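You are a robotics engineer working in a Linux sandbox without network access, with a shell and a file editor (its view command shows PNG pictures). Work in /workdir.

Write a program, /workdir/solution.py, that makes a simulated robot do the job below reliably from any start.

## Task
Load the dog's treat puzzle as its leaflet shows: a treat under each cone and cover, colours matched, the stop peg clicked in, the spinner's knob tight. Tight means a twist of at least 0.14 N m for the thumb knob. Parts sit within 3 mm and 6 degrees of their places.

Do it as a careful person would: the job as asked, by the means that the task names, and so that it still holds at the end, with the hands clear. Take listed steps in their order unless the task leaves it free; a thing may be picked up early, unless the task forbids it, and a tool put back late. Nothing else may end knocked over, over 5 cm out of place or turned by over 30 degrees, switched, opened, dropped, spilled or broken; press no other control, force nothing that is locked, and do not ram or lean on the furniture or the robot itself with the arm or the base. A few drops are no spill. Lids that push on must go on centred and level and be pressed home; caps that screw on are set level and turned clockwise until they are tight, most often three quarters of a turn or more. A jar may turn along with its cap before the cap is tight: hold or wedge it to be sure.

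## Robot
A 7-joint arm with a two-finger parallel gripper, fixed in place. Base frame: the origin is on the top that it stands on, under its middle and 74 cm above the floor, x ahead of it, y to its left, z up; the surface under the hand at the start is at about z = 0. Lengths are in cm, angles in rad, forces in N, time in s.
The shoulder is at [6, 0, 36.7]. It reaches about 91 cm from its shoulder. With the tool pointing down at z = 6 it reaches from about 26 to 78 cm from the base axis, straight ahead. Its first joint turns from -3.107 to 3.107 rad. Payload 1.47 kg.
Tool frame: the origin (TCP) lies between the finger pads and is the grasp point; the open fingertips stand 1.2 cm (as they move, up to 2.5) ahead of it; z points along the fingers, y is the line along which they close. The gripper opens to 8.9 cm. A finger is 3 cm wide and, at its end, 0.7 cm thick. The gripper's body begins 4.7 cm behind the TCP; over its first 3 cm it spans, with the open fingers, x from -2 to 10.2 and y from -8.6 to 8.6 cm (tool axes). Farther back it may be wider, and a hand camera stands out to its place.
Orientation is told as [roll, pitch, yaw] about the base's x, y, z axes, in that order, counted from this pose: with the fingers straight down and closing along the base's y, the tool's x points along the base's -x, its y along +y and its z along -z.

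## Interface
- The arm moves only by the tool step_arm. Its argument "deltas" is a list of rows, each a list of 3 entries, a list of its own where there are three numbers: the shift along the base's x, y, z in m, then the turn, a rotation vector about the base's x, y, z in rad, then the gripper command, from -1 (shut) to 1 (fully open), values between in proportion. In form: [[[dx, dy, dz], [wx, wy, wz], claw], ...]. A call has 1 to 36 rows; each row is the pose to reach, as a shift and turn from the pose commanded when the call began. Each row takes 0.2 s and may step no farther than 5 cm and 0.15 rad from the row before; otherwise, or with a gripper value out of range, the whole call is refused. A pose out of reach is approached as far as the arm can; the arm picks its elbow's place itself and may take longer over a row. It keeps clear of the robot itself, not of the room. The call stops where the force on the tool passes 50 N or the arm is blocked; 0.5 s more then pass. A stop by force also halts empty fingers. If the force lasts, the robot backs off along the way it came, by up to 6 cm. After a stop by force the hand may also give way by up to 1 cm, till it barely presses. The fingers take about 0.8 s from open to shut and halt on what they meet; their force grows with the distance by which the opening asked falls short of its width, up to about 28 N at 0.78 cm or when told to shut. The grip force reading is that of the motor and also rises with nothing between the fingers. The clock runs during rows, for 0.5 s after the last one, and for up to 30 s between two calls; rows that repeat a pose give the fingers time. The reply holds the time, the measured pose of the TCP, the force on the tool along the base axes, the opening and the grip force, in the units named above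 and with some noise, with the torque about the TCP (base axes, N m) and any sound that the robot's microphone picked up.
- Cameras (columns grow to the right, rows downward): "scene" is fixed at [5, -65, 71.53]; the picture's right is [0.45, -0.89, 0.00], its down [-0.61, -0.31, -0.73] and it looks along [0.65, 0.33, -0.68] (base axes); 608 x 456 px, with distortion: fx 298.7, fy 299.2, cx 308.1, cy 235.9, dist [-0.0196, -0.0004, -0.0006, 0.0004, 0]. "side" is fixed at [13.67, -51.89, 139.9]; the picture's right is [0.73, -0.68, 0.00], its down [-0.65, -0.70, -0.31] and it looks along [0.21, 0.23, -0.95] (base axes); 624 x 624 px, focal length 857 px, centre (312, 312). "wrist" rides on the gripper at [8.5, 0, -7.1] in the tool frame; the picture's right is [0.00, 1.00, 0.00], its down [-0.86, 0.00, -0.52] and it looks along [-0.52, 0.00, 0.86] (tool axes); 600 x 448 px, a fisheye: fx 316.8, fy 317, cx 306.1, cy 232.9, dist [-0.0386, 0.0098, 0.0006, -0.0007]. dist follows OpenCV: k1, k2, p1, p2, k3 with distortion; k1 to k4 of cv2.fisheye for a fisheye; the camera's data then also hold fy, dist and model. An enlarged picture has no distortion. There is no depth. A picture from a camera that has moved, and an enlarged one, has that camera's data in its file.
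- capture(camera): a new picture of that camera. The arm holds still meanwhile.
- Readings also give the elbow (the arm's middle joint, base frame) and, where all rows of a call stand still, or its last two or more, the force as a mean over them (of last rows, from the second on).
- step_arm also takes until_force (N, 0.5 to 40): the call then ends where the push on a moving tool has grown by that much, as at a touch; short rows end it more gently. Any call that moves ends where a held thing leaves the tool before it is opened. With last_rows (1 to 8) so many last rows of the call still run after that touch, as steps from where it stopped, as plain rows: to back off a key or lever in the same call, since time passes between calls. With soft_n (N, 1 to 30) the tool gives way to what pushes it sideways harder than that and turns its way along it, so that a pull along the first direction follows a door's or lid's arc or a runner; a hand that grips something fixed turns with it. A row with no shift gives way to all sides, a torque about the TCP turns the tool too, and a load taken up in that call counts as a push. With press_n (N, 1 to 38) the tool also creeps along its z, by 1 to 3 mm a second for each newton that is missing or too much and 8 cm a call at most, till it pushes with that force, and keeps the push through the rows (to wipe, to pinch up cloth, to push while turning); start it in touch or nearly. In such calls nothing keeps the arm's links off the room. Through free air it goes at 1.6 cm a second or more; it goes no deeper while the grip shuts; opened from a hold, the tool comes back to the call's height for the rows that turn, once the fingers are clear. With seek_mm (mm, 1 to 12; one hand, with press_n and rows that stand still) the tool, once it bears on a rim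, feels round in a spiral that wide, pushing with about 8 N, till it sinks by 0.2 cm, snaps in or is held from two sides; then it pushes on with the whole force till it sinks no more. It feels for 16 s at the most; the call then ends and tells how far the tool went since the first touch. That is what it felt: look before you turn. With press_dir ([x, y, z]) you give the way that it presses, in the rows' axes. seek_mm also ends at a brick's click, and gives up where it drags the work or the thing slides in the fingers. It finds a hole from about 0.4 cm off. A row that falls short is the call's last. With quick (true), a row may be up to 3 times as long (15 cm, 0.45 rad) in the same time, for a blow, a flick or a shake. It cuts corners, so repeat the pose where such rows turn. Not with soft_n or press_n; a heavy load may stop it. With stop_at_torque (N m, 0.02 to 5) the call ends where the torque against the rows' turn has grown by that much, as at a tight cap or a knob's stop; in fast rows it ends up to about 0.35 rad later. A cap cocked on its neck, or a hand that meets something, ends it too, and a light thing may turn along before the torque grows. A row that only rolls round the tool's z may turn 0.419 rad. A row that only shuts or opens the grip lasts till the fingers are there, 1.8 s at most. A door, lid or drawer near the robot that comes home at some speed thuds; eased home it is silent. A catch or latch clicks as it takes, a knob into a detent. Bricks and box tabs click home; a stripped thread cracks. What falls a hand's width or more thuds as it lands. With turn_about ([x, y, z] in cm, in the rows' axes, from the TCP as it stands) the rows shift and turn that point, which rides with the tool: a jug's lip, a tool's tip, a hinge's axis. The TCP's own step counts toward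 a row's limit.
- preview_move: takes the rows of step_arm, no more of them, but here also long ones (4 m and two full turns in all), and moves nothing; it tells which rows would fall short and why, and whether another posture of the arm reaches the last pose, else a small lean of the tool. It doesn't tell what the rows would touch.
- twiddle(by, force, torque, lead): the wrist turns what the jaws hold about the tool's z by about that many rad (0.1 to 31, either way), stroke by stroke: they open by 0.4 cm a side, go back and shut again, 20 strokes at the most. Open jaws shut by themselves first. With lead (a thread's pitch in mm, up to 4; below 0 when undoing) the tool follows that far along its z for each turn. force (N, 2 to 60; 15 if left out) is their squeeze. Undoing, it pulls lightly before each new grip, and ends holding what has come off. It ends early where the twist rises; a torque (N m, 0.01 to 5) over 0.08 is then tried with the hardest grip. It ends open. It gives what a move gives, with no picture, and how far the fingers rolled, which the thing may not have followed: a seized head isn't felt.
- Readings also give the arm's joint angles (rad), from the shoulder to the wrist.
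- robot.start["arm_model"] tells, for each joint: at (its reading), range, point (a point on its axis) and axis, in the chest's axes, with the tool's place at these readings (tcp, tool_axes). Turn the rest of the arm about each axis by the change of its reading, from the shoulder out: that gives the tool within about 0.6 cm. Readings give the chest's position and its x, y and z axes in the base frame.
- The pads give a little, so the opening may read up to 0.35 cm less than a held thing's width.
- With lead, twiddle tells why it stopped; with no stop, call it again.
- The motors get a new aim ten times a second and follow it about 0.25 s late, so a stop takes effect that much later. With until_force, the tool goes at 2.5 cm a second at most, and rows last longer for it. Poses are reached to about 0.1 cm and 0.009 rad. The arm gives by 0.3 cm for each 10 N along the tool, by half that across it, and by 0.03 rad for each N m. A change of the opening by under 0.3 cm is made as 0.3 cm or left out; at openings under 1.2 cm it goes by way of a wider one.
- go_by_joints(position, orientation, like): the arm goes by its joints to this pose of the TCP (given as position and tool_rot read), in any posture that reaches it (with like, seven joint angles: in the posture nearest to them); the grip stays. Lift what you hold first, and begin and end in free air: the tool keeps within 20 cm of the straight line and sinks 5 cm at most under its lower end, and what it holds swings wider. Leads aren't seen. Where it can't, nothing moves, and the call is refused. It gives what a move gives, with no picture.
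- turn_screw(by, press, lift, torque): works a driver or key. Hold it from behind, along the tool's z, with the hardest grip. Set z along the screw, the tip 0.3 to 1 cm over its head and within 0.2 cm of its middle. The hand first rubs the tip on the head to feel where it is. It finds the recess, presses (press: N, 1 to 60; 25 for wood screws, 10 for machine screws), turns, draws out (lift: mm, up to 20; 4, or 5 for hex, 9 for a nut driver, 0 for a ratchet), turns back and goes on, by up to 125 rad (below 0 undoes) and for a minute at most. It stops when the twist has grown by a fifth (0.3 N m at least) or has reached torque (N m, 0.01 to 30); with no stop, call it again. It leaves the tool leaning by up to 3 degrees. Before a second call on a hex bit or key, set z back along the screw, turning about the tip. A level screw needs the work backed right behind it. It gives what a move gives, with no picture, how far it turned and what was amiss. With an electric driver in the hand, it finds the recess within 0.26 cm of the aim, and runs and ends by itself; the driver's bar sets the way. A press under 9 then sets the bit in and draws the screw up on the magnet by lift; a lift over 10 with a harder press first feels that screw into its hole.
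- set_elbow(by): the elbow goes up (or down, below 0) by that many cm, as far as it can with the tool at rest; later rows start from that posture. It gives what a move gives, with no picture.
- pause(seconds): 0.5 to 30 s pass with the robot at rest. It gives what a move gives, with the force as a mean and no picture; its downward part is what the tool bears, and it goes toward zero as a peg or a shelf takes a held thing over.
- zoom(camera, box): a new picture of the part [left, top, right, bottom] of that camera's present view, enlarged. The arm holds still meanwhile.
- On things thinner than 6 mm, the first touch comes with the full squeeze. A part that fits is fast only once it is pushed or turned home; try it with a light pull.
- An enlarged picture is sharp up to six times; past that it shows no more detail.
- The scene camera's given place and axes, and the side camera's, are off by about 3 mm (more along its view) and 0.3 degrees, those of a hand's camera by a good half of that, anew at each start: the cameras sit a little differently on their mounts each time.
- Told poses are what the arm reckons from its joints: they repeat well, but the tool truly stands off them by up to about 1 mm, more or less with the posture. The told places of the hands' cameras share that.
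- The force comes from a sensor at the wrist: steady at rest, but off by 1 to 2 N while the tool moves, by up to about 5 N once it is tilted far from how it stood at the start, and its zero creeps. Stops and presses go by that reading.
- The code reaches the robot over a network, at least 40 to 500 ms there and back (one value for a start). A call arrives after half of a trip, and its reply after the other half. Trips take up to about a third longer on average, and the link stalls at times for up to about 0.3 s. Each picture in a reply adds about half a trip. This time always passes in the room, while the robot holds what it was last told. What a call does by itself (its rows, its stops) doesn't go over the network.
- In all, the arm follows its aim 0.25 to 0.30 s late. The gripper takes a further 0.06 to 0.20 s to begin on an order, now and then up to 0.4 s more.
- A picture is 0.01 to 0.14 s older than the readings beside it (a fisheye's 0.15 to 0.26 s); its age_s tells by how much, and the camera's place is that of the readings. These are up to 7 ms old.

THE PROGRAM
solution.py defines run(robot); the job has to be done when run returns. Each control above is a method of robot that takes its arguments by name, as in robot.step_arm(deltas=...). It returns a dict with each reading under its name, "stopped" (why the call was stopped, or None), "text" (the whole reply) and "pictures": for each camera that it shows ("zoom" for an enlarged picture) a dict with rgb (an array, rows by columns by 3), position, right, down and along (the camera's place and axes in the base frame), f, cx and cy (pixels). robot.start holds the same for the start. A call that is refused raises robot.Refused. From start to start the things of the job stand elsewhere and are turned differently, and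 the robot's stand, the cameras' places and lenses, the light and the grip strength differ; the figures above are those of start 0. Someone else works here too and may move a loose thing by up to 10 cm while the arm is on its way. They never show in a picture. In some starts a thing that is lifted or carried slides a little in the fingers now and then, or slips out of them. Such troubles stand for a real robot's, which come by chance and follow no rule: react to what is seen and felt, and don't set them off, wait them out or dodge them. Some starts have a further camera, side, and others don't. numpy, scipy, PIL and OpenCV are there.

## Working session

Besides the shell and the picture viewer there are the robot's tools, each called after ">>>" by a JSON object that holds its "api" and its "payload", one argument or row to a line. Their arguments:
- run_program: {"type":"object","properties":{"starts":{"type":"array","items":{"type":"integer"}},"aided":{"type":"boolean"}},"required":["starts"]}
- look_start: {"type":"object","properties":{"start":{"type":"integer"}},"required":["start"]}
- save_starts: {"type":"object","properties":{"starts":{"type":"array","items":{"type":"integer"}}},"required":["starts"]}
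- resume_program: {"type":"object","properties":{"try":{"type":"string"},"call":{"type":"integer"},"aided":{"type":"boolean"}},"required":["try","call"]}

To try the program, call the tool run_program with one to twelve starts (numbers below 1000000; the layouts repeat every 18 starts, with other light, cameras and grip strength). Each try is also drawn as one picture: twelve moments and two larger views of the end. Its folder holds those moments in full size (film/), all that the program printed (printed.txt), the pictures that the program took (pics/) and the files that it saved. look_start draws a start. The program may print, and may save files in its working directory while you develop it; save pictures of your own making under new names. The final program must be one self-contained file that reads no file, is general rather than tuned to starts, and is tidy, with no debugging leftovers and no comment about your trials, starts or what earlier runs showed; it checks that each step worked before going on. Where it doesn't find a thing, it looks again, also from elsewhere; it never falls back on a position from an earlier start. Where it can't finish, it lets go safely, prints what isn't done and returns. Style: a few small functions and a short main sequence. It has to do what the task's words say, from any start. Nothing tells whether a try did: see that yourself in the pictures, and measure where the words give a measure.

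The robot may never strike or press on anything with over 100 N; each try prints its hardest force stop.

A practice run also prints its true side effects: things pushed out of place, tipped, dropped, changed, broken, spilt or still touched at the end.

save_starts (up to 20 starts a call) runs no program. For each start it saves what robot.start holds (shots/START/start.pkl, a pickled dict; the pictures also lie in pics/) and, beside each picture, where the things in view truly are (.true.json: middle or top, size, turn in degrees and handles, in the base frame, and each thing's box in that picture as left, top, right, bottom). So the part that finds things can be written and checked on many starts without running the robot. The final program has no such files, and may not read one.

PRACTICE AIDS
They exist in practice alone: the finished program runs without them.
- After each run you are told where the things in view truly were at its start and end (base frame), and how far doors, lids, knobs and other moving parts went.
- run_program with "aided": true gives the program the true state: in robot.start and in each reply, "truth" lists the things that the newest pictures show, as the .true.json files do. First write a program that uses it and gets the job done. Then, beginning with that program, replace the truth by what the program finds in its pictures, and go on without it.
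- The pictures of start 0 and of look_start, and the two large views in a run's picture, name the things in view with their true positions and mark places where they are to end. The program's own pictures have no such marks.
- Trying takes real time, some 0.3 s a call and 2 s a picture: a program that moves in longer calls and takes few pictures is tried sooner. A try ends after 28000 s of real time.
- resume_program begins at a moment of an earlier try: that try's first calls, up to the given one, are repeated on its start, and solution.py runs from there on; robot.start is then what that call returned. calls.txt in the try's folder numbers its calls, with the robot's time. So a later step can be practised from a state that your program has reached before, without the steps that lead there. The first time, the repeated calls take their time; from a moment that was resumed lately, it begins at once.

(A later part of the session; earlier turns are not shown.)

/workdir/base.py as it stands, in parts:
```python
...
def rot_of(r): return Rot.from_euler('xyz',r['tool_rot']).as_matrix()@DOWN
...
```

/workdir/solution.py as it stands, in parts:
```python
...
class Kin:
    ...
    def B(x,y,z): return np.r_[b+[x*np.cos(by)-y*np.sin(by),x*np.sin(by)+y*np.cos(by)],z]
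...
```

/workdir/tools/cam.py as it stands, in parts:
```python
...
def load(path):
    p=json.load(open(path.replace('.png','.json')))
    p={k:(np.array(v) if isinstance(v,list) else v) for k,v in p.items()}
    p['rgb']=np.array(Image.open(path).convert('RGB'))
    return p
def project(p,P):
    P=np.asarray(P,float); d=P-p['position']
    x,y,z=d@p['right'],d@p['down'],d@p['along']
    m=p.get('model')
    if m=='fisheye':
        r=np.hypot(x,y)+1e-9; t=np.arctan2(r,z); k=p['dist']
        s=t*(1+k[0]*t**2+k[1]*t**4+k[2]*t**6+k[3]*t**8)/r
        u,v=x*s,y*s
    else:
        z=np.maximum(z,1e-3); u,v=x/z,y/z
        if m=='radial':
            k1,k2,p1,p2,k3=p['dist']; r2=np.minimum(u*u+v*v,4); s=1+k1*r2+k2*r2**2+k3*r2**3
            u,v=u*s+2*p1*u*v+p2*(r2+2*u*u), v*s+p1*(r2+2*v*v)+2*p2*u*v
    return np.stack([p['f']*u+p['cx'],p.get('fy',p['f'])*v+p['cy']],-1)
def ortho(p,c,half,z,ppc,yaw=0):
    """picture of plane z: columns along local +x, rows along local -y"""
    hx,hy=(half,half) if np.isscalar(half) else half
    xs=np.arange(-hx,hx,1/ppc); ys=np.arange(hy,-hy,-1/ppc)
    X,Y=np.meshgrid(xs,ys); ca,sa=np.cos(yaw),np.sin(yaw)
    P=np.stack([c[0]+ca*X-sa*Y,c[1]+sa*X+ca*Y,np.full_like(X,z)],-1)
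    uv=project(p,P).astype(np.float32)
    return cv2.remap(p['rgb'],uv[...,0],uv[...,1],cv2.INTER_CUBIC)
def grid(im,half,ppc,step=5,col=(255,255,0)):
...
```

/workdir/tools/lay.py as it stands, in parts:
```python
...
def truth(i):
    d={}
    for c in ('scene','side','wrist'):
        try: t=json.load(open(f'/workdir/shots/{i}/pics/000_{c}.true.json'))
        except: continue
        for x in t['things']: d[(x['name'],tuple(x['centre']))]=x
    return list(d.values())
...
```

View /tmp/a.png

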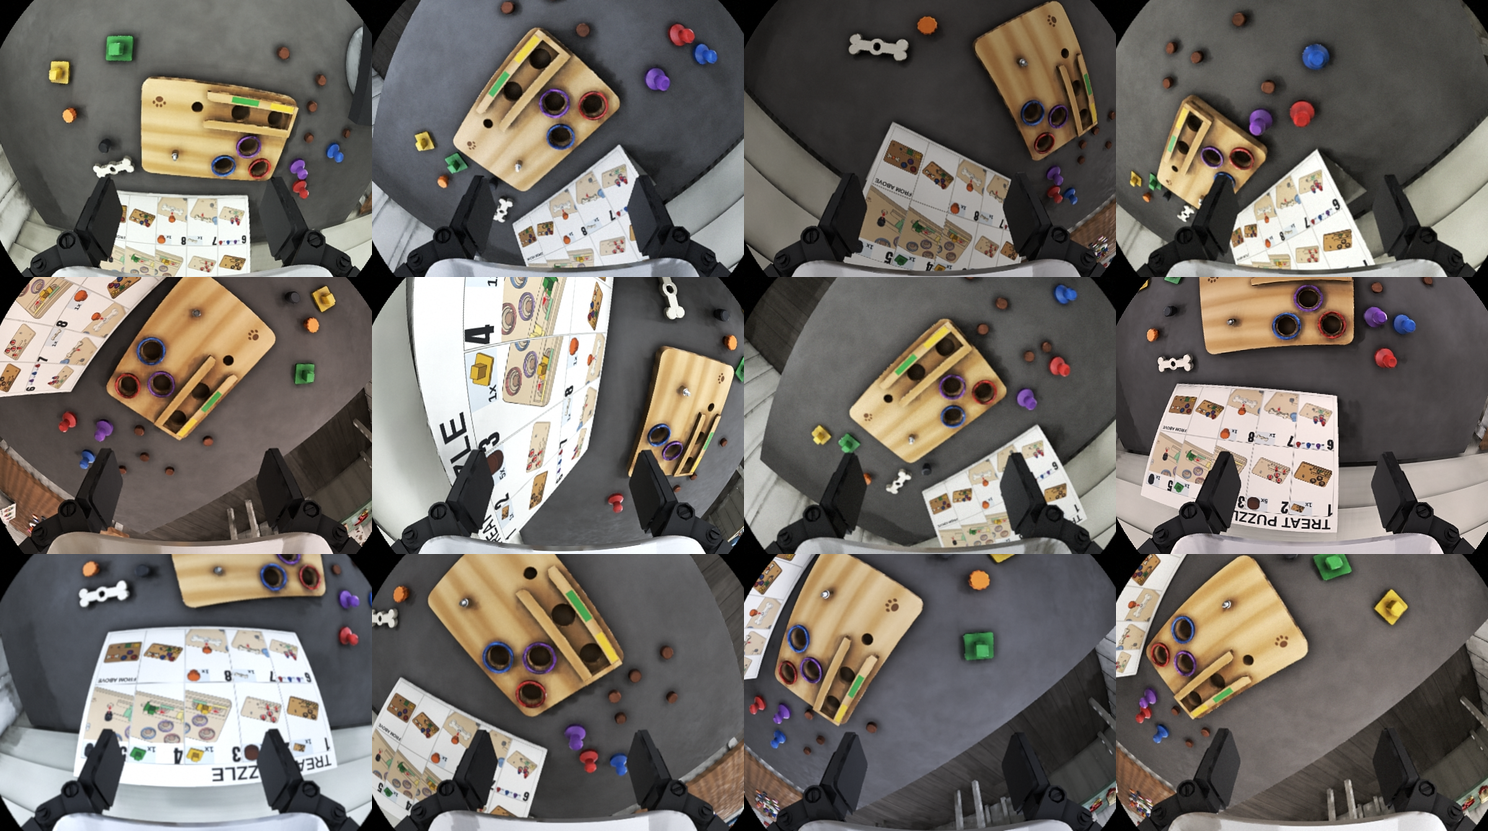

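```bash
cd /workdir; cat > tools/dims.py <<'EOF'
import sys; sys.path.insert(0,'/workdir/tools')
from cam import *
from scipy.optimize import least_squares
from scipy.spatial.transform import Rotation as Rot
from scipy.ndimage import gaussian_filter1d
np.set_printoptions(precision=3,suppress=True,linewidth=170)
HUE=dict(red=(1,2),purple=(266,2),blue=(220,2),green=(130,1),yellow=(53,3),orange=(27,1),brown=(17,1),wood=(38,1))
def score(p,c):
    key='s'+c
    if key not in p:
        im=cv2.GaussianBlur(p['rgb'].astype(np.float32),(0,0),.7)/[.97,1,1.1]; im=im.astype(np.float32)
        if c=='white': s=np.clip(im.mean(2)/255,0,.6)
        elif c=='black': s=-np.log(im[...,0]+10)
        elif c=='hole': s=-np.log(im[...,0]+40)*.5
        else:
            h,sa,v=cv2.split(cv2.cvtColor(im,cv2.COLOR_RGB2HSV)); sa=sa*v/(v+10); d=np.radians(h-HUE[c][0])
            s=np.clip(sa*(np.cos(d)-HUE[c][1]*abs(np.sin(d))),0,1)
        p[key]=s.astype(np.float32)
    return p[key]
def circ(r,z,at=(0,0),n=48):
    a=np.arange(n)*2*np.pi/n; return np.c_[at[0]+r*np.cos(a),at[1]+r*np.sin(a),np.full(n,z)]
def lathe(prof,at=(0,0)): return np.vstack([circ(r,z,at) for r,z in prof])
def slab(hx,hy,r,zs,at=(0,0)):
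    return np.vstack([circ(r,z,(at[0]+i*(hx-r),at[1]+j*(hy-r)),24) for z in zs for i in(-1,1) for j in(-1,1)])
def fix(p,m):
    q=dict(p); A=np.array([p['right'],p['down'],p['along']]).T; B=A@Rot.from_rotvec(m[3:]).as_matrix()
    q['position']=p['position']+A@m[:3]; q['right'],q['down'],q['along']=B.T; return q
def outline(p,solids,sp):
    V=np.vstack(solids); z=V.mean(0)-p['position']; z/=np.linalg.norm(z); x=np.cross(p['down'],z); x/=np.linalg.norm(x); y=np.cross(z,x)
    def flat(P): d=P-p['position']; return (np.c_[d@x,d@y]/(d@z)[:,None]*1000).astype(np.float32)
    off=np.cumsum([0]+[len(s) for s in solids]); H=[cv2.convexHull(flat(s),returnPoints=False).ravel()+o for s,o in zip(solids,off)]
    out=[]
    for k,h in enumerate(H):
        h2=np.roll(h,-1); L=np.linalg.norm(V[h2]-V[h],axis=1); c=np.r_[0,np.cumsum(L)]; s=np.arange(sp/2,c[-1],sp); i=np.searchsorted(c,s)-1; t=(s-c[i])/L[i]
        P=V[h[i]]*(1-t[:,None])+V[h2[i]]*t[:,None]; f=flat(P)
        ok=np.array([all(cv2.pointPolygonTest(flat(V[g]),tuple(map(float,u)),True)<-1 for j,g in enumerate(H) if j!=k) for u in f])
        out.append(np.c_[h[i],h2[i],t][ok])
    return np.vstack(out)
def pts(V,o): return V[o[:,0].astype(int)]*(1-o[:,2:])+V[o[:,1].astype(int)]*o[:,2:]
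def edges(p,S,V,o,w):
    P=pts(V,o); T=V[o[:,1].astype(int)]-V[o[:,0].astype(int)]; uv=project(p,P); t=project(p,P+T*1e-3)-uv; n=np.c_[t[:,1],-t[:,0]]; n/=np.linalg.norm(n,axis=1)[:,None]
    W=max(3,w*p['f']/np.linalg.norm(P.mean(0)-p['position'])); s=np.arange(-W-2,W+2.01,.25); g=(uv[:,None]+n[:,None]*s[:,None]).astype(np.float32)
    pr=cv2.remap(S,g[...,0],g[...,1],cv2.INTER_LINEAR,borderMode=cv2.BORDER_REPLICATE); d=-gaussian_filter1d(pr,4,axis=1,order=1,mode='nearest')*10
    k=(d*np.exp(-.5*(s/W)**2)).argmax(1); ok=(d[np.arange(len(k)),k]>.06)&(abs(s[k])<W)&(uv>5).all(1)&(uv<np.array(S.shape[::-1])-5).all(1)
    return uv+n*s[k][:,None],n,ok
def pose(V,x,y,a,z=0): return V@Rot.from_euler('z',a).as_matrix().T+[x,y,z]
def fitdims(views,build,par,free,ws,sp,mask=None,prior={}):
    par=dict(par)
    M=lambda q:np.array([q.get('m%d'%i,0) for i in range(6)])
    for w in ws:
        obs=[]; mod=build(par)
        for vi,p in enumerate(views):
            q=fix(p,M(par))
            for c,sol in mod.items():
                o=outline(q,sol,sp); uv,n,ok=edges(q,score(p,c),np.vstack(sol),o,w)
                if mask: ok&=mask(p,uv)
                if ok.any(): obs.append((vi,c,o[ok],uv[ok],n[ok],np.linalg.norm(np.vstack(sol).mean(0)-p['position'])/p['f']))
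        def res(x):
            q=dict(par,**dict(zip(free,x))); mod={c:np.vstack(s) for c,s in build(q).items()}; cams=[fix(p,M(q)) for p in views]
            return np.concatenate([((project(cams[vi],pts(mod[c],o))-uv)*n).sum(1)*sc for vi,c,o,uv,n,sc in obs]+[[(q[k]-v)*wt for k,(v,wt) in prior.items()]])
        r=least_squares(res,[par[k] for k in free],loss='cauchy',f_scale=max(w/5,.02),max_nfev=15,x_scale='jac'); par.update(zip(free,r.x))
    print('rms',np.median(abs(r.fun)),len(r.fun),{k:round(float(par[k]),3) for k in free})
    return par
def draw(p,mod,m):
    q=fix(p,m); im=p['rgb'].copy()
    for c,sol in mod.items():
        for u in project(q,pts(np.vstack(sol),outline(q,sol,.12))): cv2.circle(im,tuple(np.round(u*8).astype(int)),6,(0,255,255),-1,shift=3)
    return im
EOF
cat > /tmp/f1.py <<'EOF'
import sys; sys.path.insert(0,'/workdir/tools')
from dims import *
L=pickle.load(open('/workdir/board_views.pkl','rb')); Q=pickle.load(open('/workdir/part_views.pkl','rb'))
views=[L[k] for k in ('bz0','bz1','bz2','bz5','b0','b1','b2','b5')]+[Q[k] for k in ('holeT','ringT','wellT','mouthS','ringS','railS')]
def build(q):
    ring=lambda k:[lathe([(q['rr'],q['h']),(q['rr'],q['rz']-.1),(q['rr']-.1,q['rz'])],(q[k+'x'],q[k+'y']))]
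    m=dict(wood=[slab(16,11,q['cr'],(0,q['h']))],red=ring('r'),blue=ring('b'),purple=ring('p'),
      yellow=[slab(q['pl'],q['pw'],.01,(q['pz'],),(q['yx'],q['ay']))],green=[slab(q['pl'],q['pw'],.01,(q['pz'],),(q['gx'],q['ay']))],hole=[circ(q['hr'],q['h'],(q['hx'],q['hy']))])
    return {c:[pose(s,q['x'],q['y'],q['a']) for s in sol] for c,sol in m.items()}
par=dict(x=48.7,y=-16.6,a=np.radians(-46),h=2.6,cr=2,rr=2.85,rz=3.3,rx=-11.7,ry=7.2,bx=-2.6,by=7.2,px=-7.1,py=1.7,pl=2.7,pw=.7,pz=3.9,yx=-11.5,gx=-3.6,ay=-8.2,hr=1,hx=5,hy=-5.5,**{'m%d'%i:0 for i in range(6)})
par=fitdims(views,build,par,list(par),(1,.8,.5,.3,.15,.1,.1),.4)
pickle.dump(par,open('/tmp/bpar.pkl','wb'))
m=np.array([par['m%d'%i] for i in range(6)]); print(m)
ims=[grid(ortho(fix(L[k],m),(par['x'],par['y']),(17,12),z,22,par['a']),(17,12),22,1,(0,0,255)) for k,z in(('bz1',par['h']),('bz1',par['pz']))]
Image.fromarray(np.vstack([np.hstack(ims),cv2.resize(np.hstack([draw(views[i],build(par),m) for i in (1,9,11)]),(1496,500))])).save('/tmp/a.png')
EOF
time python3 /tmp/f1.py
```

```text
rms 0.024346332862072793 4197 {'x': 48.512, 'y': -16.663, 'a': -0.801, 'h': 2.396, 'cr': 2.193, 'rr': 2.753, 'rz': 3.135, 'rx': -11.454, 'ry': 6.775, 'bx': -2.509, 'by': 6.771, 'px': -6.963, 'py': 1.168, 'pl': 2.692, 'pw': 0.565, 'pz': 3.624, 'yx': -11.47, 'gx': -3.547, 'ay': -8.964, 'hr': 1.005, 'hx': 5.198, 'hy': -6.181, 'm0': 0.155, 'm1': -0.263, 'm2': 0.396, 'm3': 0.003, 'm4': -0.002, 'm5': 0.001}
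[ 0.155 -0.263  0.396  0.003 -0.002  0.001]
real	0m8.230s
user	0m13.262s
sys	0m0.351s
```

View /tmp/a.png

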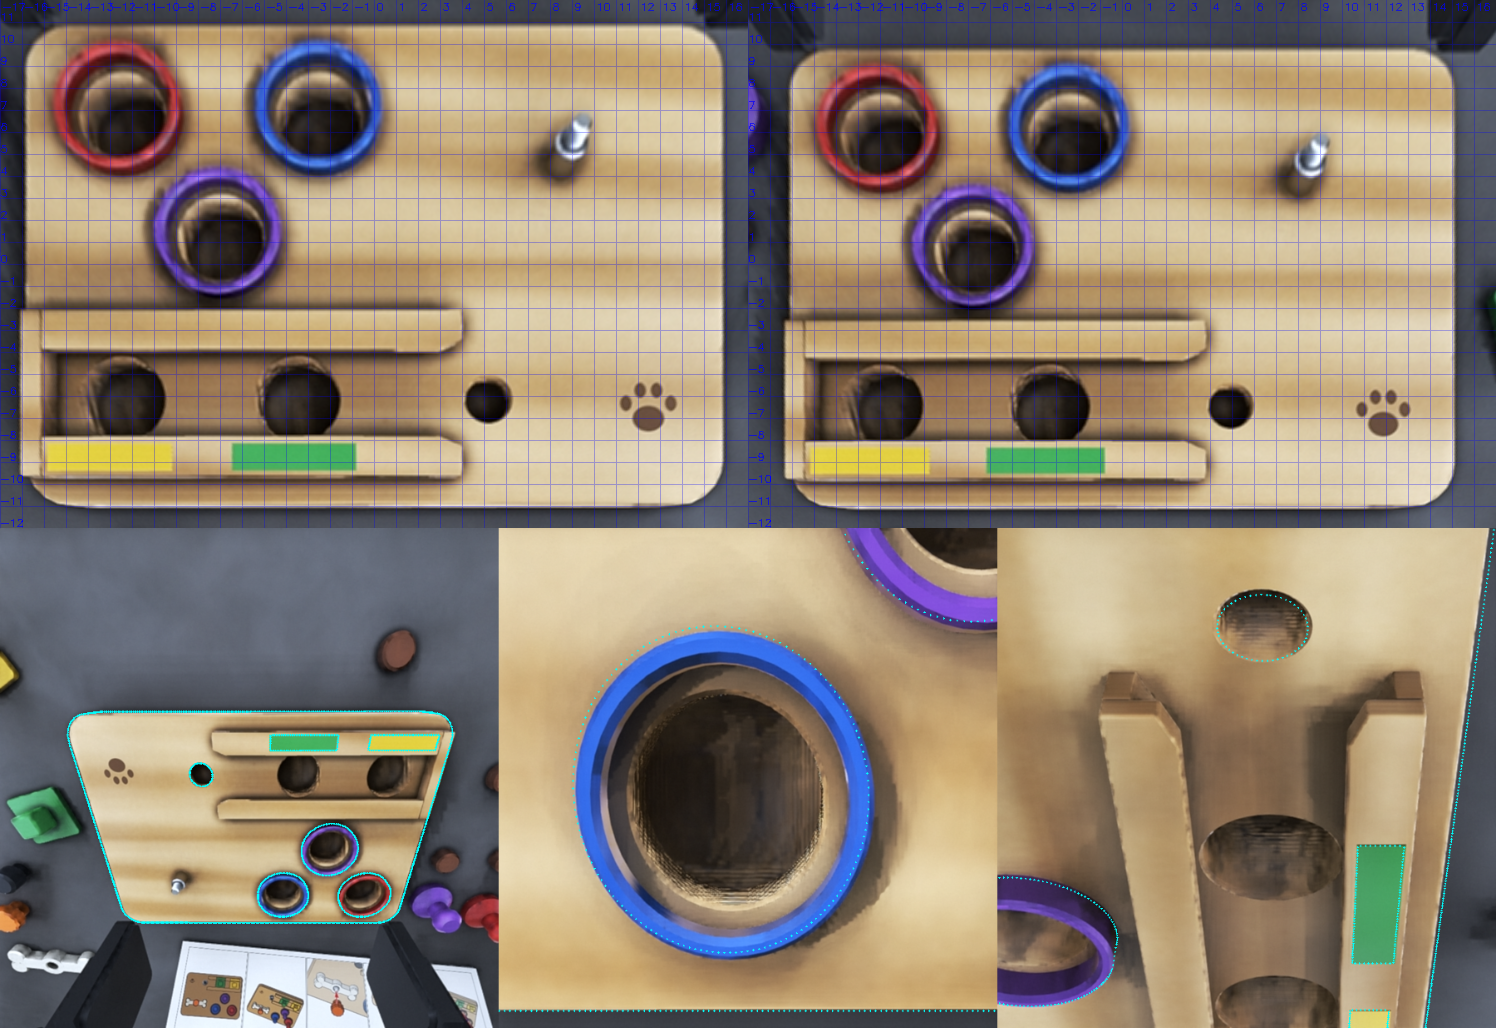

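```bash
cd /workdir; python3 - <<'EOF'
import re
s=open('tools/dims.py').read()
s=s.replace("    M=lambda q:np.array([q.get('m%d'%i,0) for i in range(6)])","    M=lambda q,v:np.array([q.get('m%d'%i,0)+q.get('v%d_%d'%(v,i),0) for i in range(6)])")
s=s.replace("q=fix(p,M(par))","q=fix(p,M(par,vi))").replace("cams=[fix(p,M(q)) for p in views]","cams=[fix(p,M(q,v)) for v,p in enumerate(views)]")
s=s.replace("q['position']=p['position']+A@m[:3];","q['position']=p['position']+A@m[:3]; q['cx']=p['cx']-.5; q['cy']=p['cy']-.5;")
s=s.replace("for k in free})","for k in free if k[0]!='v'})")
open('tools/dims.py','w').write(s)
EOF
cat > /tmp/f2.py <<'EOF'
import sys; sys.path.insert(0,'/workdir/tools')
from dims import *
L=pickle.load(open('/workdir/board_views.pkl','rb')); Q=pickle.load(open('/workdir/part_views.pkl','rb'))
names=('bz0','bz1','bz2','bz5','b0','b1','b2','b5','holeT','ringT','wellT','mouthS','ringS','railS')
views=[{**L,**Q}[k] for k in names]
def build(q):
    ring=lambda k:[lathe([(q['rr'],q['h']),(q['rr'],q['rz']-.1),(q['rr']-.1,q['rz'])],(q[k+'x'],q[k+'y']))]
    m=dict(wood=[slab(q['lx'],q['ly'],q['cr'],(0,q['h']))],red=ring('r'),blue=ring('b'),purple=ring('p'),
      yellow=[slab(q['pl'],q['pw'],.01,(q['pz'],),(q['yx'],q['ay']))],green=[slab(q['pl'],q['pw'],.01,(q['pz'],),(q['gx'],q['ay']))],hole=[circ(q['hr'],q['h'],(q['hx'],q['hy']))])
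    return {c:[pose(s,q['x'],q['y'],q['a']) for s in sol] for c,sol in m.items()}
par=pickle.load(open('/tmp/bpar.pkl','rb')); par.update(lx=16,ly=11)
pv={f'v{v}_{i}':(0,.3) for v in range(len(views)) for i in range(3)}; par.update({k:0 for k in pv})
par=fitdims(views,build,par,list(par),(.3,.15,.1,.1),.4,prior=pv)
for v,n in enumerate(names):
    p=views[v]; print(n,np.array([p['right'],p['down'],p['along']]).T@[par[f'v{v}_{i}'] for i in range(3)], p['position'])
pickle.dump(par,open('/tmp/bpar2.pkl','wb'))
m=np.array([par['m%d'%i] for i in range(6)]); print(m)
# side profiles of round things: rectify on the upright plane through the axis
def prof(p,c,half,z0,z1,ppc):
    q=fix(p,m); d=np.r_[c,0]-q['position']*[1,1,0]; d/=np.linalg.norm(d); e=np.array([d[1],-d[0],0])
    X,Z=np.meshgrid(np.arange(-half,half,1/ppc),np.arange(z1,z0,-1/ppc)); uv=project(q,np.r_[c,0]+X[...,None]*e+Z[...,None]*[0,0,1]).astype(np.float32)
    im=cv2.remap(p['rgb'],uv[...,0],uv[...,1],cv2.INTER_CUBIC); im=(255*(im/255.)**.7).astype(np.uint8)
    return grid(im,(half,(z1-z0)/2),ppc,.5,(255,255,0))
def top(p,z,g):
    q=fix(p,m); d=g-q['position']; return q['position']+d*(z-q['position'][2])/d[2]
def ray(p,u,v):
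    q=fix(p,m); d=q['right']*(u-q['cx'])/q['f']+q['down']*(v-q['cy'])/q['f']+q['along']; return q['position'],d/np.linalg.norm(d)
def tri(*a):
    A=sum(np.eye(3)-np.outer(d,d) for o,d in a); b=sum((np.eye(3)-np.outer(d,d))@o for o,d in a); return np.linalg.solve(A,b)
P=tri(ray(Q['postT'],268/.65,274/.65),ray(Q['postS'],223/.65,(630-390)/.65)); print('post top',P,Rot.from_euler('z',-par['a']).apply(P-[par['x'],par['y'],0]))
ims=[prof(Q['postS'],P[:2],1.5,1.5,6.5,110),prof(Q['pegS'],[72.1,-33.1],2,-1,4,110),prof(Q['knobS'],[78,-31],2,-1,4,110),prof(Q['coneS'],[40.7,4.75],2.5,.5,5.5,110)]
Image.fromarray(np.hstack(ims)).save('/tmp/a.png')
EOF
time python3 /tmp/f2.py
```

```text
rms 0.021798668625024907 4316 {'x': 48.528, 'y': -16.653, 'a': -0.797, 'h': 2.251, 'cr': 2.218, 'rr': 2.745, 'rz': 3.081, 'rx': -11.487, 'ry': 6.781, 'bx': -2.498, 'by': 6.789, 'px': -6.981, 'py': 1.171, 'pl': 2.704, 'pw': 0.591, 'pz': 3.616, 'yx': -11.446, 'gx': -3.575, 'ay': -9.043, 'hr': 1.006, 'hx': 5.221, 'hy': -6.214, 'm0': 0.07, 'm1': -0.298, 'm2': 0.399, 'm3': 0.005, 'm4': 0.001, 'm5': -0.002, 'lx': 16.064, 'ly': 11.064}
bz0 [0.043 0.007 0.002] [ 55.94 -25.47  29.07]
bz1 [ 0.033 -0.043 -0.008] [ 39.61 -25.21  29.05]
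bz2 [-0.006  0.012  0.028] [39.13 -9.76 29.04]
bz5 [ 0.007  0.024 -0.009] [56.27 -9.21 29.06]
b0 [-0.011  0.045 -0.036] [ 55.95 -25.47  29.07]
b1 [ 0.007 -0.013 -0.049] [ 39.61 -25.21  29.05]
b2 [ 0.052 -0.021 -0.026] [39.13 -9.76 29.04]
b5 [-0.035 -0.026 -0.065] [56.27 -9.21 29.06]
holeT [ 0.043 -0.07   0.333] [ 46.55 -24.62  19.08]
ringT [0.007 0.02  0.138] [ 49.71 -10.52  19.06]
wellT [-0.2   -0.008 -0.249] [ 35.52 -13.06  19.08]
mouthS [ 0.24  -0.292  0.2  ] [ 57.01 -35.43  17.06]
ringS [-0.039 -0.036  0.038] [ 37.45 -22.37  17.03]
railS [-0.01   0.012  0.04 ] [ 25.85 -39.11  14.06]
[ 0.07  -0.298  0.399  0.005  0.001 -0.002]
post top [ 57.699 -19.59    5.093] [8.511 4.507 5.093]
real	0m14.295s
user	0m19.545s
sys	0m0.273s
```

View /tmp/a.png

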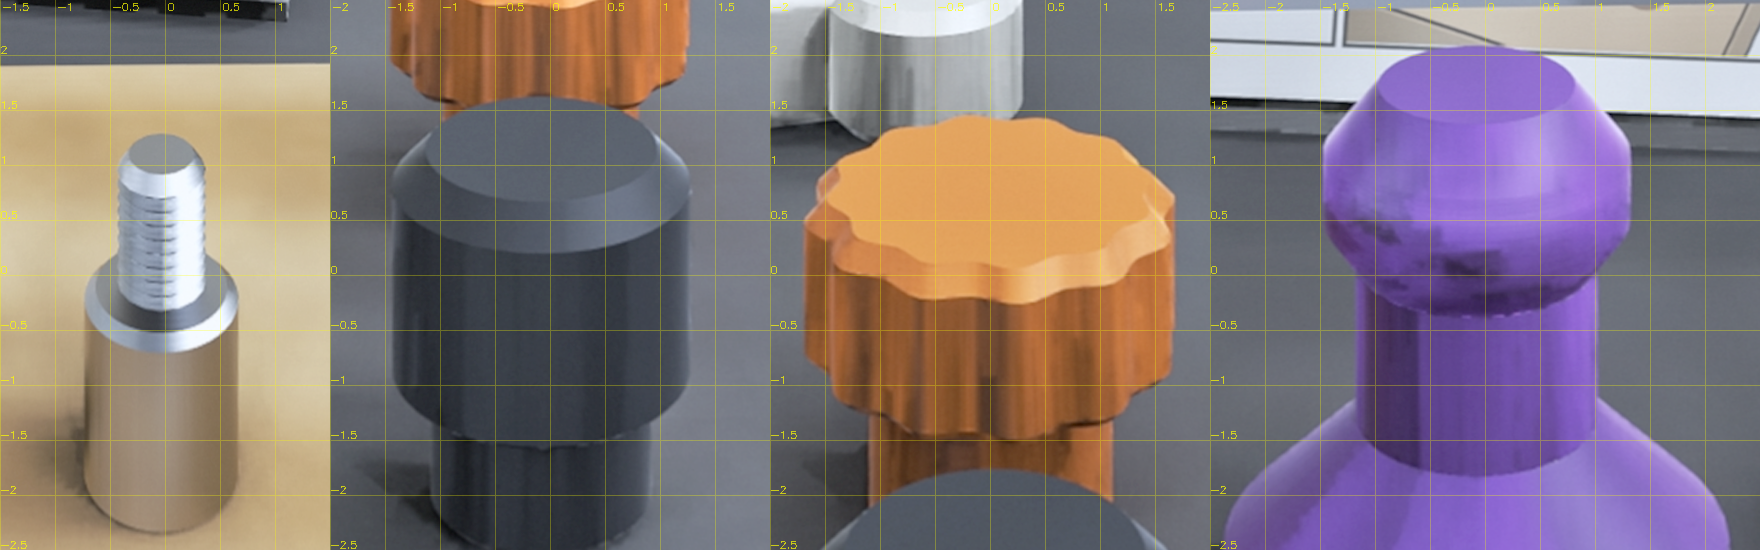

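```bash
cd /workdir; cat > /tmp/f3.py <<'EOF'
src=open('/tmp/f2.py').read()
exec(src[:src.index("par=pickle.load")])
par=pickle.load(open('/tmp/bpar2.pkl','rb')); par.update(h=2.8,rz=3.6,pz=4.15,m1=0,m2=0)
pv={f'v{v}_{i}':(0,1) for v in range(len(views)) for i in range(3)}; par.update({k:0 for k in pv})
b0=build
def build(q):
    m=b0(q); m['wood']=[pose(slab(q['lx'],q['ly'],q['cr'],(.1,q['h']-.1)),q['x'],q['y'],q['a'])]; return m
par=fitdims(views,build,par,[k for k in par if k!='h'],(.4,.3,.15,.1,.1),.4,prior=pv)
m=np.array([par['m%d'%i] for i in range(6)]); print(m); M={f'm{i}':m[i] for i in range(6)}
ims=[]
def go(name,c,b,p0,free,vs=None):
    vs=[Q[n] for n in vs or (name+'T',name+'S')]
    B=lambda q:{c:[pose(s,q['x'],q['y'],q['a'],q['z']) for s in b(q)]}
    pv={f'v{v}_{i}':(0,1) for v in range(len(vs)) for i in range(3)}
    print(name,end=' '); q=fitdims(vs,B,dict(p0,z=0,**M,**{k:0 for k in pv}),['x','y']+free.split()+list(pv),(.4,.3,.15,.1,.07),.15,prior=pv)
    for v,p in enumerate(vs): ims.append(cv2.resize(draw(p,B(q),m+np.array([q.get(f'v{v}_{i}',0) for i in range(6)])),(370,370),interpolation=cv2.INTER_AREA))
go('yel','yellow',lambda q:[slab(q['a1'],q['a2'],q['r'],(0,q['t'])),slab(q['c1'],q['c2'],.15,(q['t'],q['h']))],dict(x=54.6,y=-43.7,a=np.radians(-18),a1=2.7,a2=2.5,r=.4,t=.7,c1=1,c2=1,h=3.35),'a a1 a2 r t c1 c2 h')
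def bone(q): return [slab(q['l'],q['w'],.01,(0,q['hs'])),lathe([(q['hub'],0),(q['hub'],1.6)])]+[lathe([(q['r'],0),(q['r'],1.45),(q['r']-.15,1.6)],(i*q['l'],j*q['d'])) for i in(-1,1) for j in(-1,1)]
go('bone','white',bone,dict(x=83.2,y=-23.4,a=np.radians(-54),l=4.6,w=.9,hs=1.6,hub=1.4,r=1.1,d=1),'a l w hub r d z')
go('treat','brown',lambda q:[lathe([(q['r'],0),(q['r'],1.4),(q['r']-.2,1.6)])],dict(x=28.4,y=-3.8,a=0,r=1.25),'r',['treatT'])
go('cone','purple',lambda q:[lathe([(q['r'],0),(q['r'],q['z1']),(q['n'],q['z2'])]),lathe([(q['n'],2),(q['n'],4)]),lathe([(q['n'],3.6),(q['b'],q['z3']),(q['b'],q['z4']),(.9,5.2)])],dict(x=40.7,y=4.8,a=0,r=2.3,z1=1,z2=2.2,n=1.1,b=1.4,z3=4.1,z4=4.6),'z1 z2 n b z3 z4',['coneS'])
go('knob','orange',lambda q:[lathe([(1.1,0),(1.1,1.2)]),lathe([(q['r'],1.2),(q['r'],2.6),(q['r']-.2,2.8)])],dict(x=78,y=-31,a=0,r=1.6),'r z')
Image.fromarray(np.vstack([np.hstack(ims[:4]),np.hstack(ims[4:8])])).save('/tmp/a.png')
o=[grid(ortho(fix(Q[k],m),(pose(np.array([[*c,0]]),par['x'],par['y'],par['a'])[0]),4,z,46,par['a']),4,46,1,(0,0,255)) for k,c,z in(('holeT',(3,-6.2),par['pz']),('mouthS',(3,-6.2),2.8),('wellT',(-11.5,-6.2),2.8),('ringT',(-2.5,6.8),2.8))]
Image.fromarray(np.vstack([np.hstack(ims[:4]),np.hstack(ims[4:8]),cv2.resize(np.hstack(o),(1480,370))])).save('/tmp/a.png')
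EOF
time python3 /tmp/f3.py
```

```text
rms 0.02166817122428808 4252 {'x': 48.511, 'y': -16.667, 'a': -0.797, 'cr': 2.195, 'rr': 2.719, 'rz': 3.581, 'rx': -11.333, 'ry': 6.7, 'bx': -2.47, 'by': 6.727, 'px': -6.931, 'py': 1.159, 'pl': 2.682, 'pw': 0.589, 'pz': 4.069, 'yx': -11.353, 'gx': -3.535, 'ay': -8.968, 'hr': 0.995, 'hx': 5.157, 'hy': -6.156, 'm0': 0.054, 'm1': -0.075, 'm2': 0.218, 'm3': 0.005, 'm4': 0.001, 'm5': -0.002, 'lx': 15.947, 'ly': 10.983}
[ 0.054 -0.075  0.218  0.005  0.001 -0.002]
yel Traceback (most recent call last):
  File "/tmp/f3.py", line 17, in <module>
    go('yel','yellow',lambda q:[slab(q['a1'],q['a2'],q['r'],(0,q['t'])),slab(q['c1'],q['c2'],.15,(q['t'],q['h']))],dict(x=54.6,y=-43.7,a=np.radians(-18),a1=2.7,a2=2.5,r=.4,t=.7,c1=1,c2=1,h=3.35),'a a1 a2 r t c1 c2 h')
    ~~^^^^^^^^^^^^^^^^^^^^^^^^^^^^^^^^^^^^^^^^^^^^^^^^^^^^^^^^^^^^^^^^^^^^^^^^^^^^^^^^^^^^^^^^^^^^^^^^^^^^^^^^^^^^^^^^^^^^^^^^^^^^^^^^^^^^^^^^^^^^^^^^^^^^^^^^^^^^^^^^^^^^^^^^^^^^^^^^^^^^^^^^^^^^^^^^^^^^^^^^^^^^^^^^^^^
  File "/tmp/f3.py", line 15, in go
    print(name,end=' '); q=fitdims(vs,B,dict(p0,z=0,**M,**{k:0 for k in pv}),['x','y']+free.split()+list(pv),(.4,.3,.15,.1,.07),.15,prior=pv)
                           ~~~~~~~^^^^^^^^^^^^^^^^^^^^^^^^^^^^^^^^^^^^^^^^^^^^^^^^^^^^^^^^^^^^^^^^^^^^^^^^^^^^^^^^^^^^^^^^^^^^^^^^^^^^^^^^^^^
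  File "/workdir/tools/dims.py", line 55, in fitdims
    o=outline(q,sol,sp); uv,n,ok=edges(q,score(p,c),np.vstack(sol),o,w)
                                 ~~~~~^^^^^^^^^^^^^^^^^^^^^^^^^^^^^^^^^
  File "/workdir/tools/dims.py", line 43, in edges
    pr=cv2.remap(S,g[...,0],g[...,1],cv2.INTER_LINEAR,borderMode=cv2.BORDER_REPLICATE); d=-gaussian_filter1d(pr,4,axis=1,order=1,mode='nearest')*10
cv2.error: OpenCV(4.12.0) /io/opencv/modules/imgproc/src/imgwarp.cpp:1713: error: (-215:Assertion failed) dst.cols < SHRT_MAX && dst.rows < SHRT_MAX && src.cols < SHRT_MAX && src.rows < SHRT_MAX in function 'remap'


real	1m21.113s
user	1m24.774s
sys	0m2.635s
```

View /tmp/a.png

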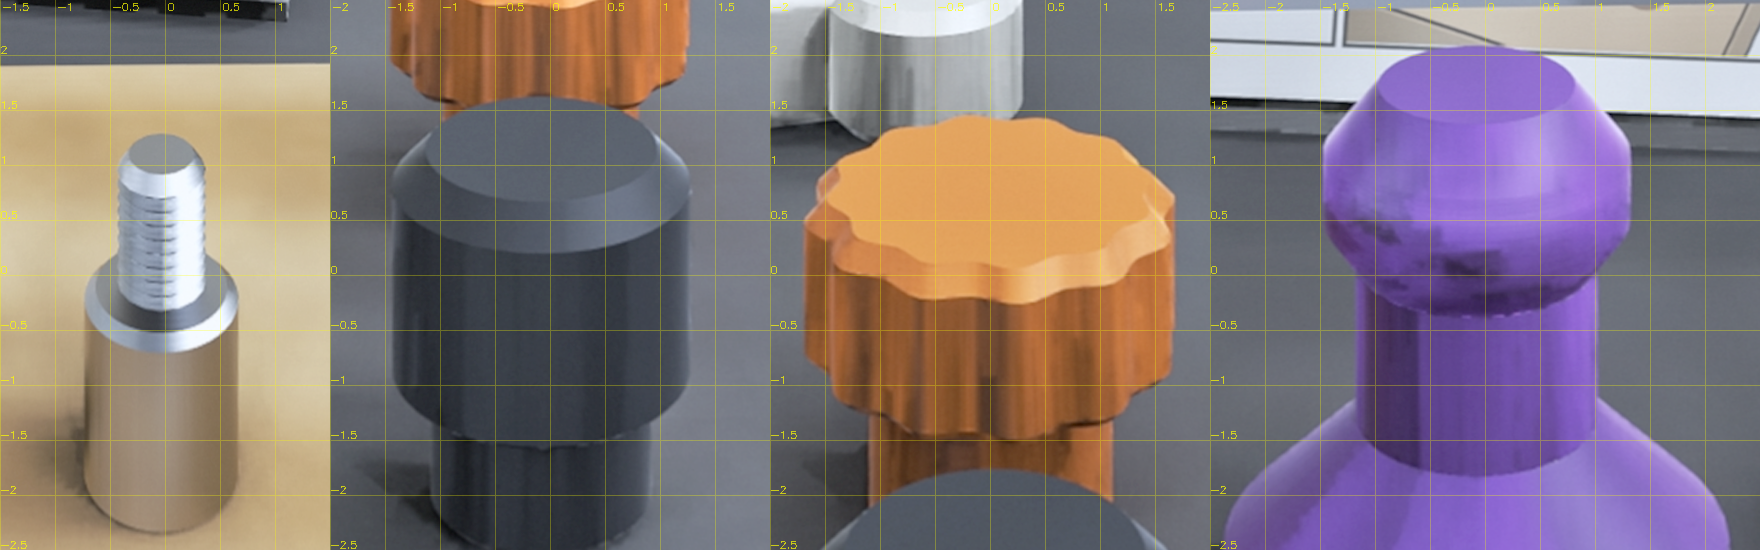

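```bash
cd /workdir; rm /tmp/a.png; python3 - <<'EOF'
s=open('/tmp/f3.py').read()
s=s.replace("par.update(h=2.8,rz=3.6,pz=4.15,m1=0,m2=0)","par.update(h=2.8,rz=3.6,pz=4.15,m1=0,m2=0,rx=-11.5,ry=6.8,bx=-2.5,by=6.8,px=-7,py=1.2,yx=-11.5,gx=-3.5,hx=5.2,hy=-6.2)")
s=s.replace("[k for k in par if k!='h']","[k for k in par if k not in 'h rx ry bx by px py yx gx hx hy'.split()]")
s=s.replace("(.4,.3,.15,.1,.07),.15,prior=pv)","(.4,.3,.15,.1,.07),.15,prior={**pv,**{k:(p0.get(k,0),.15) for k in free.split()}})")
open('/tmp/f3.py','w').write(s)
EOF
sed -i "s/,x_scale='jac'//; s/max_nfev=15/max_nfev=25/" tools/dims.py; time python3 /tmp/f3.py
```

```text
rms 0.021626141927364843 4285 {'x': 48.525, 'y': -16.651, 'a': -0.797, 'cr': 2.222, 'rr': 2.758, 'rz': 3.554, 'pl': 2.669, 'pw': 0.595, 'pz': 4.104, 'ay': -9.054, 'hr': 1.013, 'm0': 0.064, 'm1': -0.043, 'm2': -0.083, 'm3': 0.005, 'm4': 0.0, 'm5': -0.002, 'lx': 16.114, 'ly': 11.1}
[ 0.064 -0.043 -0.083  0.005  0.    -0.002]
yel rms 0.004498286098305815 318 {'x': 54.432, 'y': -43.694, 'a': -0.318, 'a1': 2.738, 'a2': 2.531, 'r': 0.45, 't': 0.586, 'c1': 1.073, 'c2': 1.053, 'h': 3.245}
bone rms 0.00837512543718335 542 {'x': 83.236, 'y': -23.472, 'a': -0.949, 'l': 5.524, 'w': 1.153, 'hub': 1.899, 'r': 1.394, 'd': 1.146, 'z': -3.657}
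treat rms 0.009426333276493216 75 {'x': 28.387, 'y': -3.803, 'r': 1.241}
cone rms 0.007128016545762894 172 {'x': 40.924, 'y': 5.037, 'z1': 1.093, 'z2': 2.153, 'n': 1.125, 'b': 1.437, 'z3': 3.981, 'z4': 4.485}
knob rms 0.01566892033845694 136 {'x': 77.902, 'y': -31.059, 'r': 1.671, 'z': -0.062}
real	0m25.049s
user	0m33.156s
sys	0m0.273s
```

View /tmp/a.png

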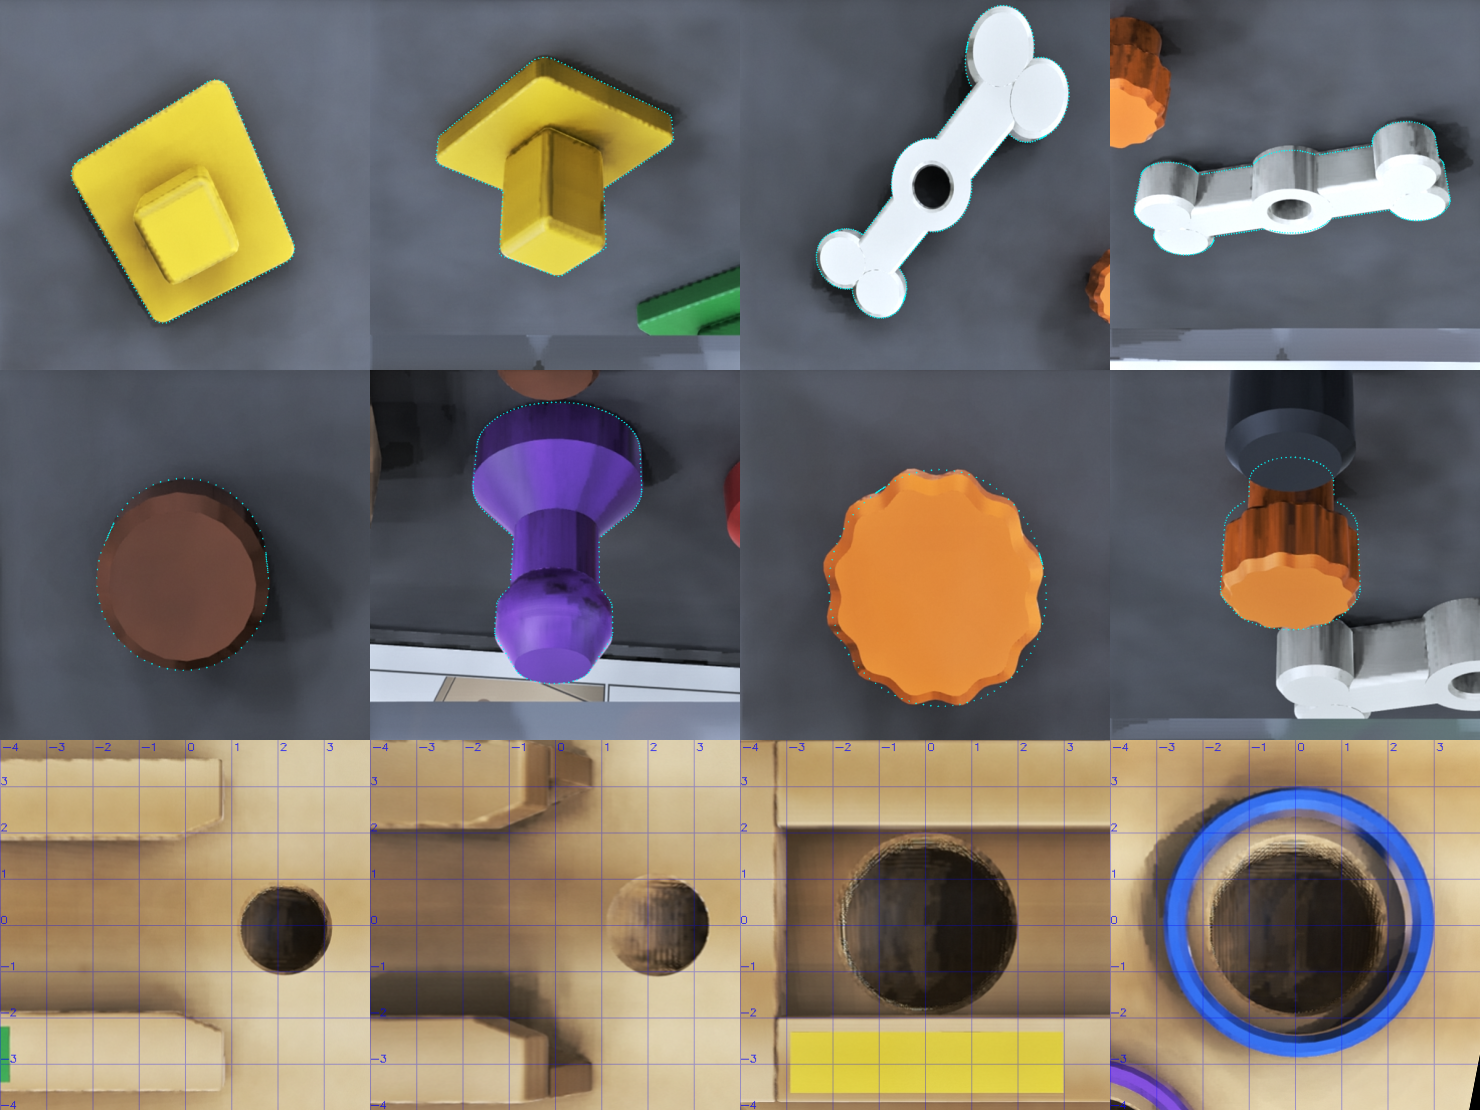

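```bash
cd /workdir
rm -f /tmp/a.png; cat > /tmp/f4.py <<'EOF'
import sys; sys.path.insert(0,'/workdir/tools'); sys.path.insert(0,'/workdir')
from dims import *; from base import rot_of; from lay import truth
L=pickle.load(open('/workdir/board_views.pkl','rb'))
def plane(p,o,e1,e2,hx,hy,ppc,st):
    X,Z=np.meshgrid(np.arange(-hx,hx,1/ppc),np.arange(hy,-hy,-1/ppc)); uv=project(p,o+X[...,None]*e1+Z[...,None]*e2).astype(np.float32)
    im=cv2.remap(p['rgb'],uv[...,0],uv[...,1],cv2.INTER_CUBIC); return grid((255*(im/255.)**.7).astype(np.uint8),(hx,hy),ppc,st,(255,0,0))
ims=[]
for k,ax in (('ga1',0),('gb1',1),('gb-0.4',1)):
    p=L[k]; R=rot_of({'tool_rot':p['rot']}); ims.append(plane(p,np.array(p['tcp'])-10*R[:,2],R[:,ax],-R[:,2],12,14,20,2))
p=L['w-0.4']; R=rot_of({'tool_rot':p['rot']})
Image.fromarray(np.hstack(ims)).save('/tmp/a.png')
# leaflet
vs=[]
for i in (0,3,4,6,8,5):
    s=pickle.load(open(f'/workdir/shots/{i}/start.pkl','rb')); t=[t for t in truth(i) if 'leaflet' in t['name']][0]
    B=lambda q:{'white':[pose(np.array([[x,y,z] for x in(-21,21) for y,z in((q['y0'],q['z0']),(q['y1'],q['z1']))]),*t['centre'][:2],np.radians(t['yaw']))]}
    fitdims([s['pictures'][c] for c in ('scene','side')],B,dict(y0=-9.6,z0=.2,y1=4,z1=26.5),['y0','y1'],(3,2,1,.5),1)
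EOF
python3 /tmp/f4.py
```

```text
rms 0.18370116243678725 199 {'y0': -9.743, 'y1': 5.491}
rms 0.17320501961016532 191 {'y0': -9.584, 'y1': 5.338}
rms 0.08566485843426588 208 {'y0': -10.077, 'y1': 4.984}
rms 0.09896424950091881 215 {'y0': -9.798, 'y1': 5.224}
rms 0.20457178793511266 186 {'y0': -9.49, 'y1': 5.71}
rms 0.2164343880511823 166 {'y0': -10.114, 'y1': 3.018}
```

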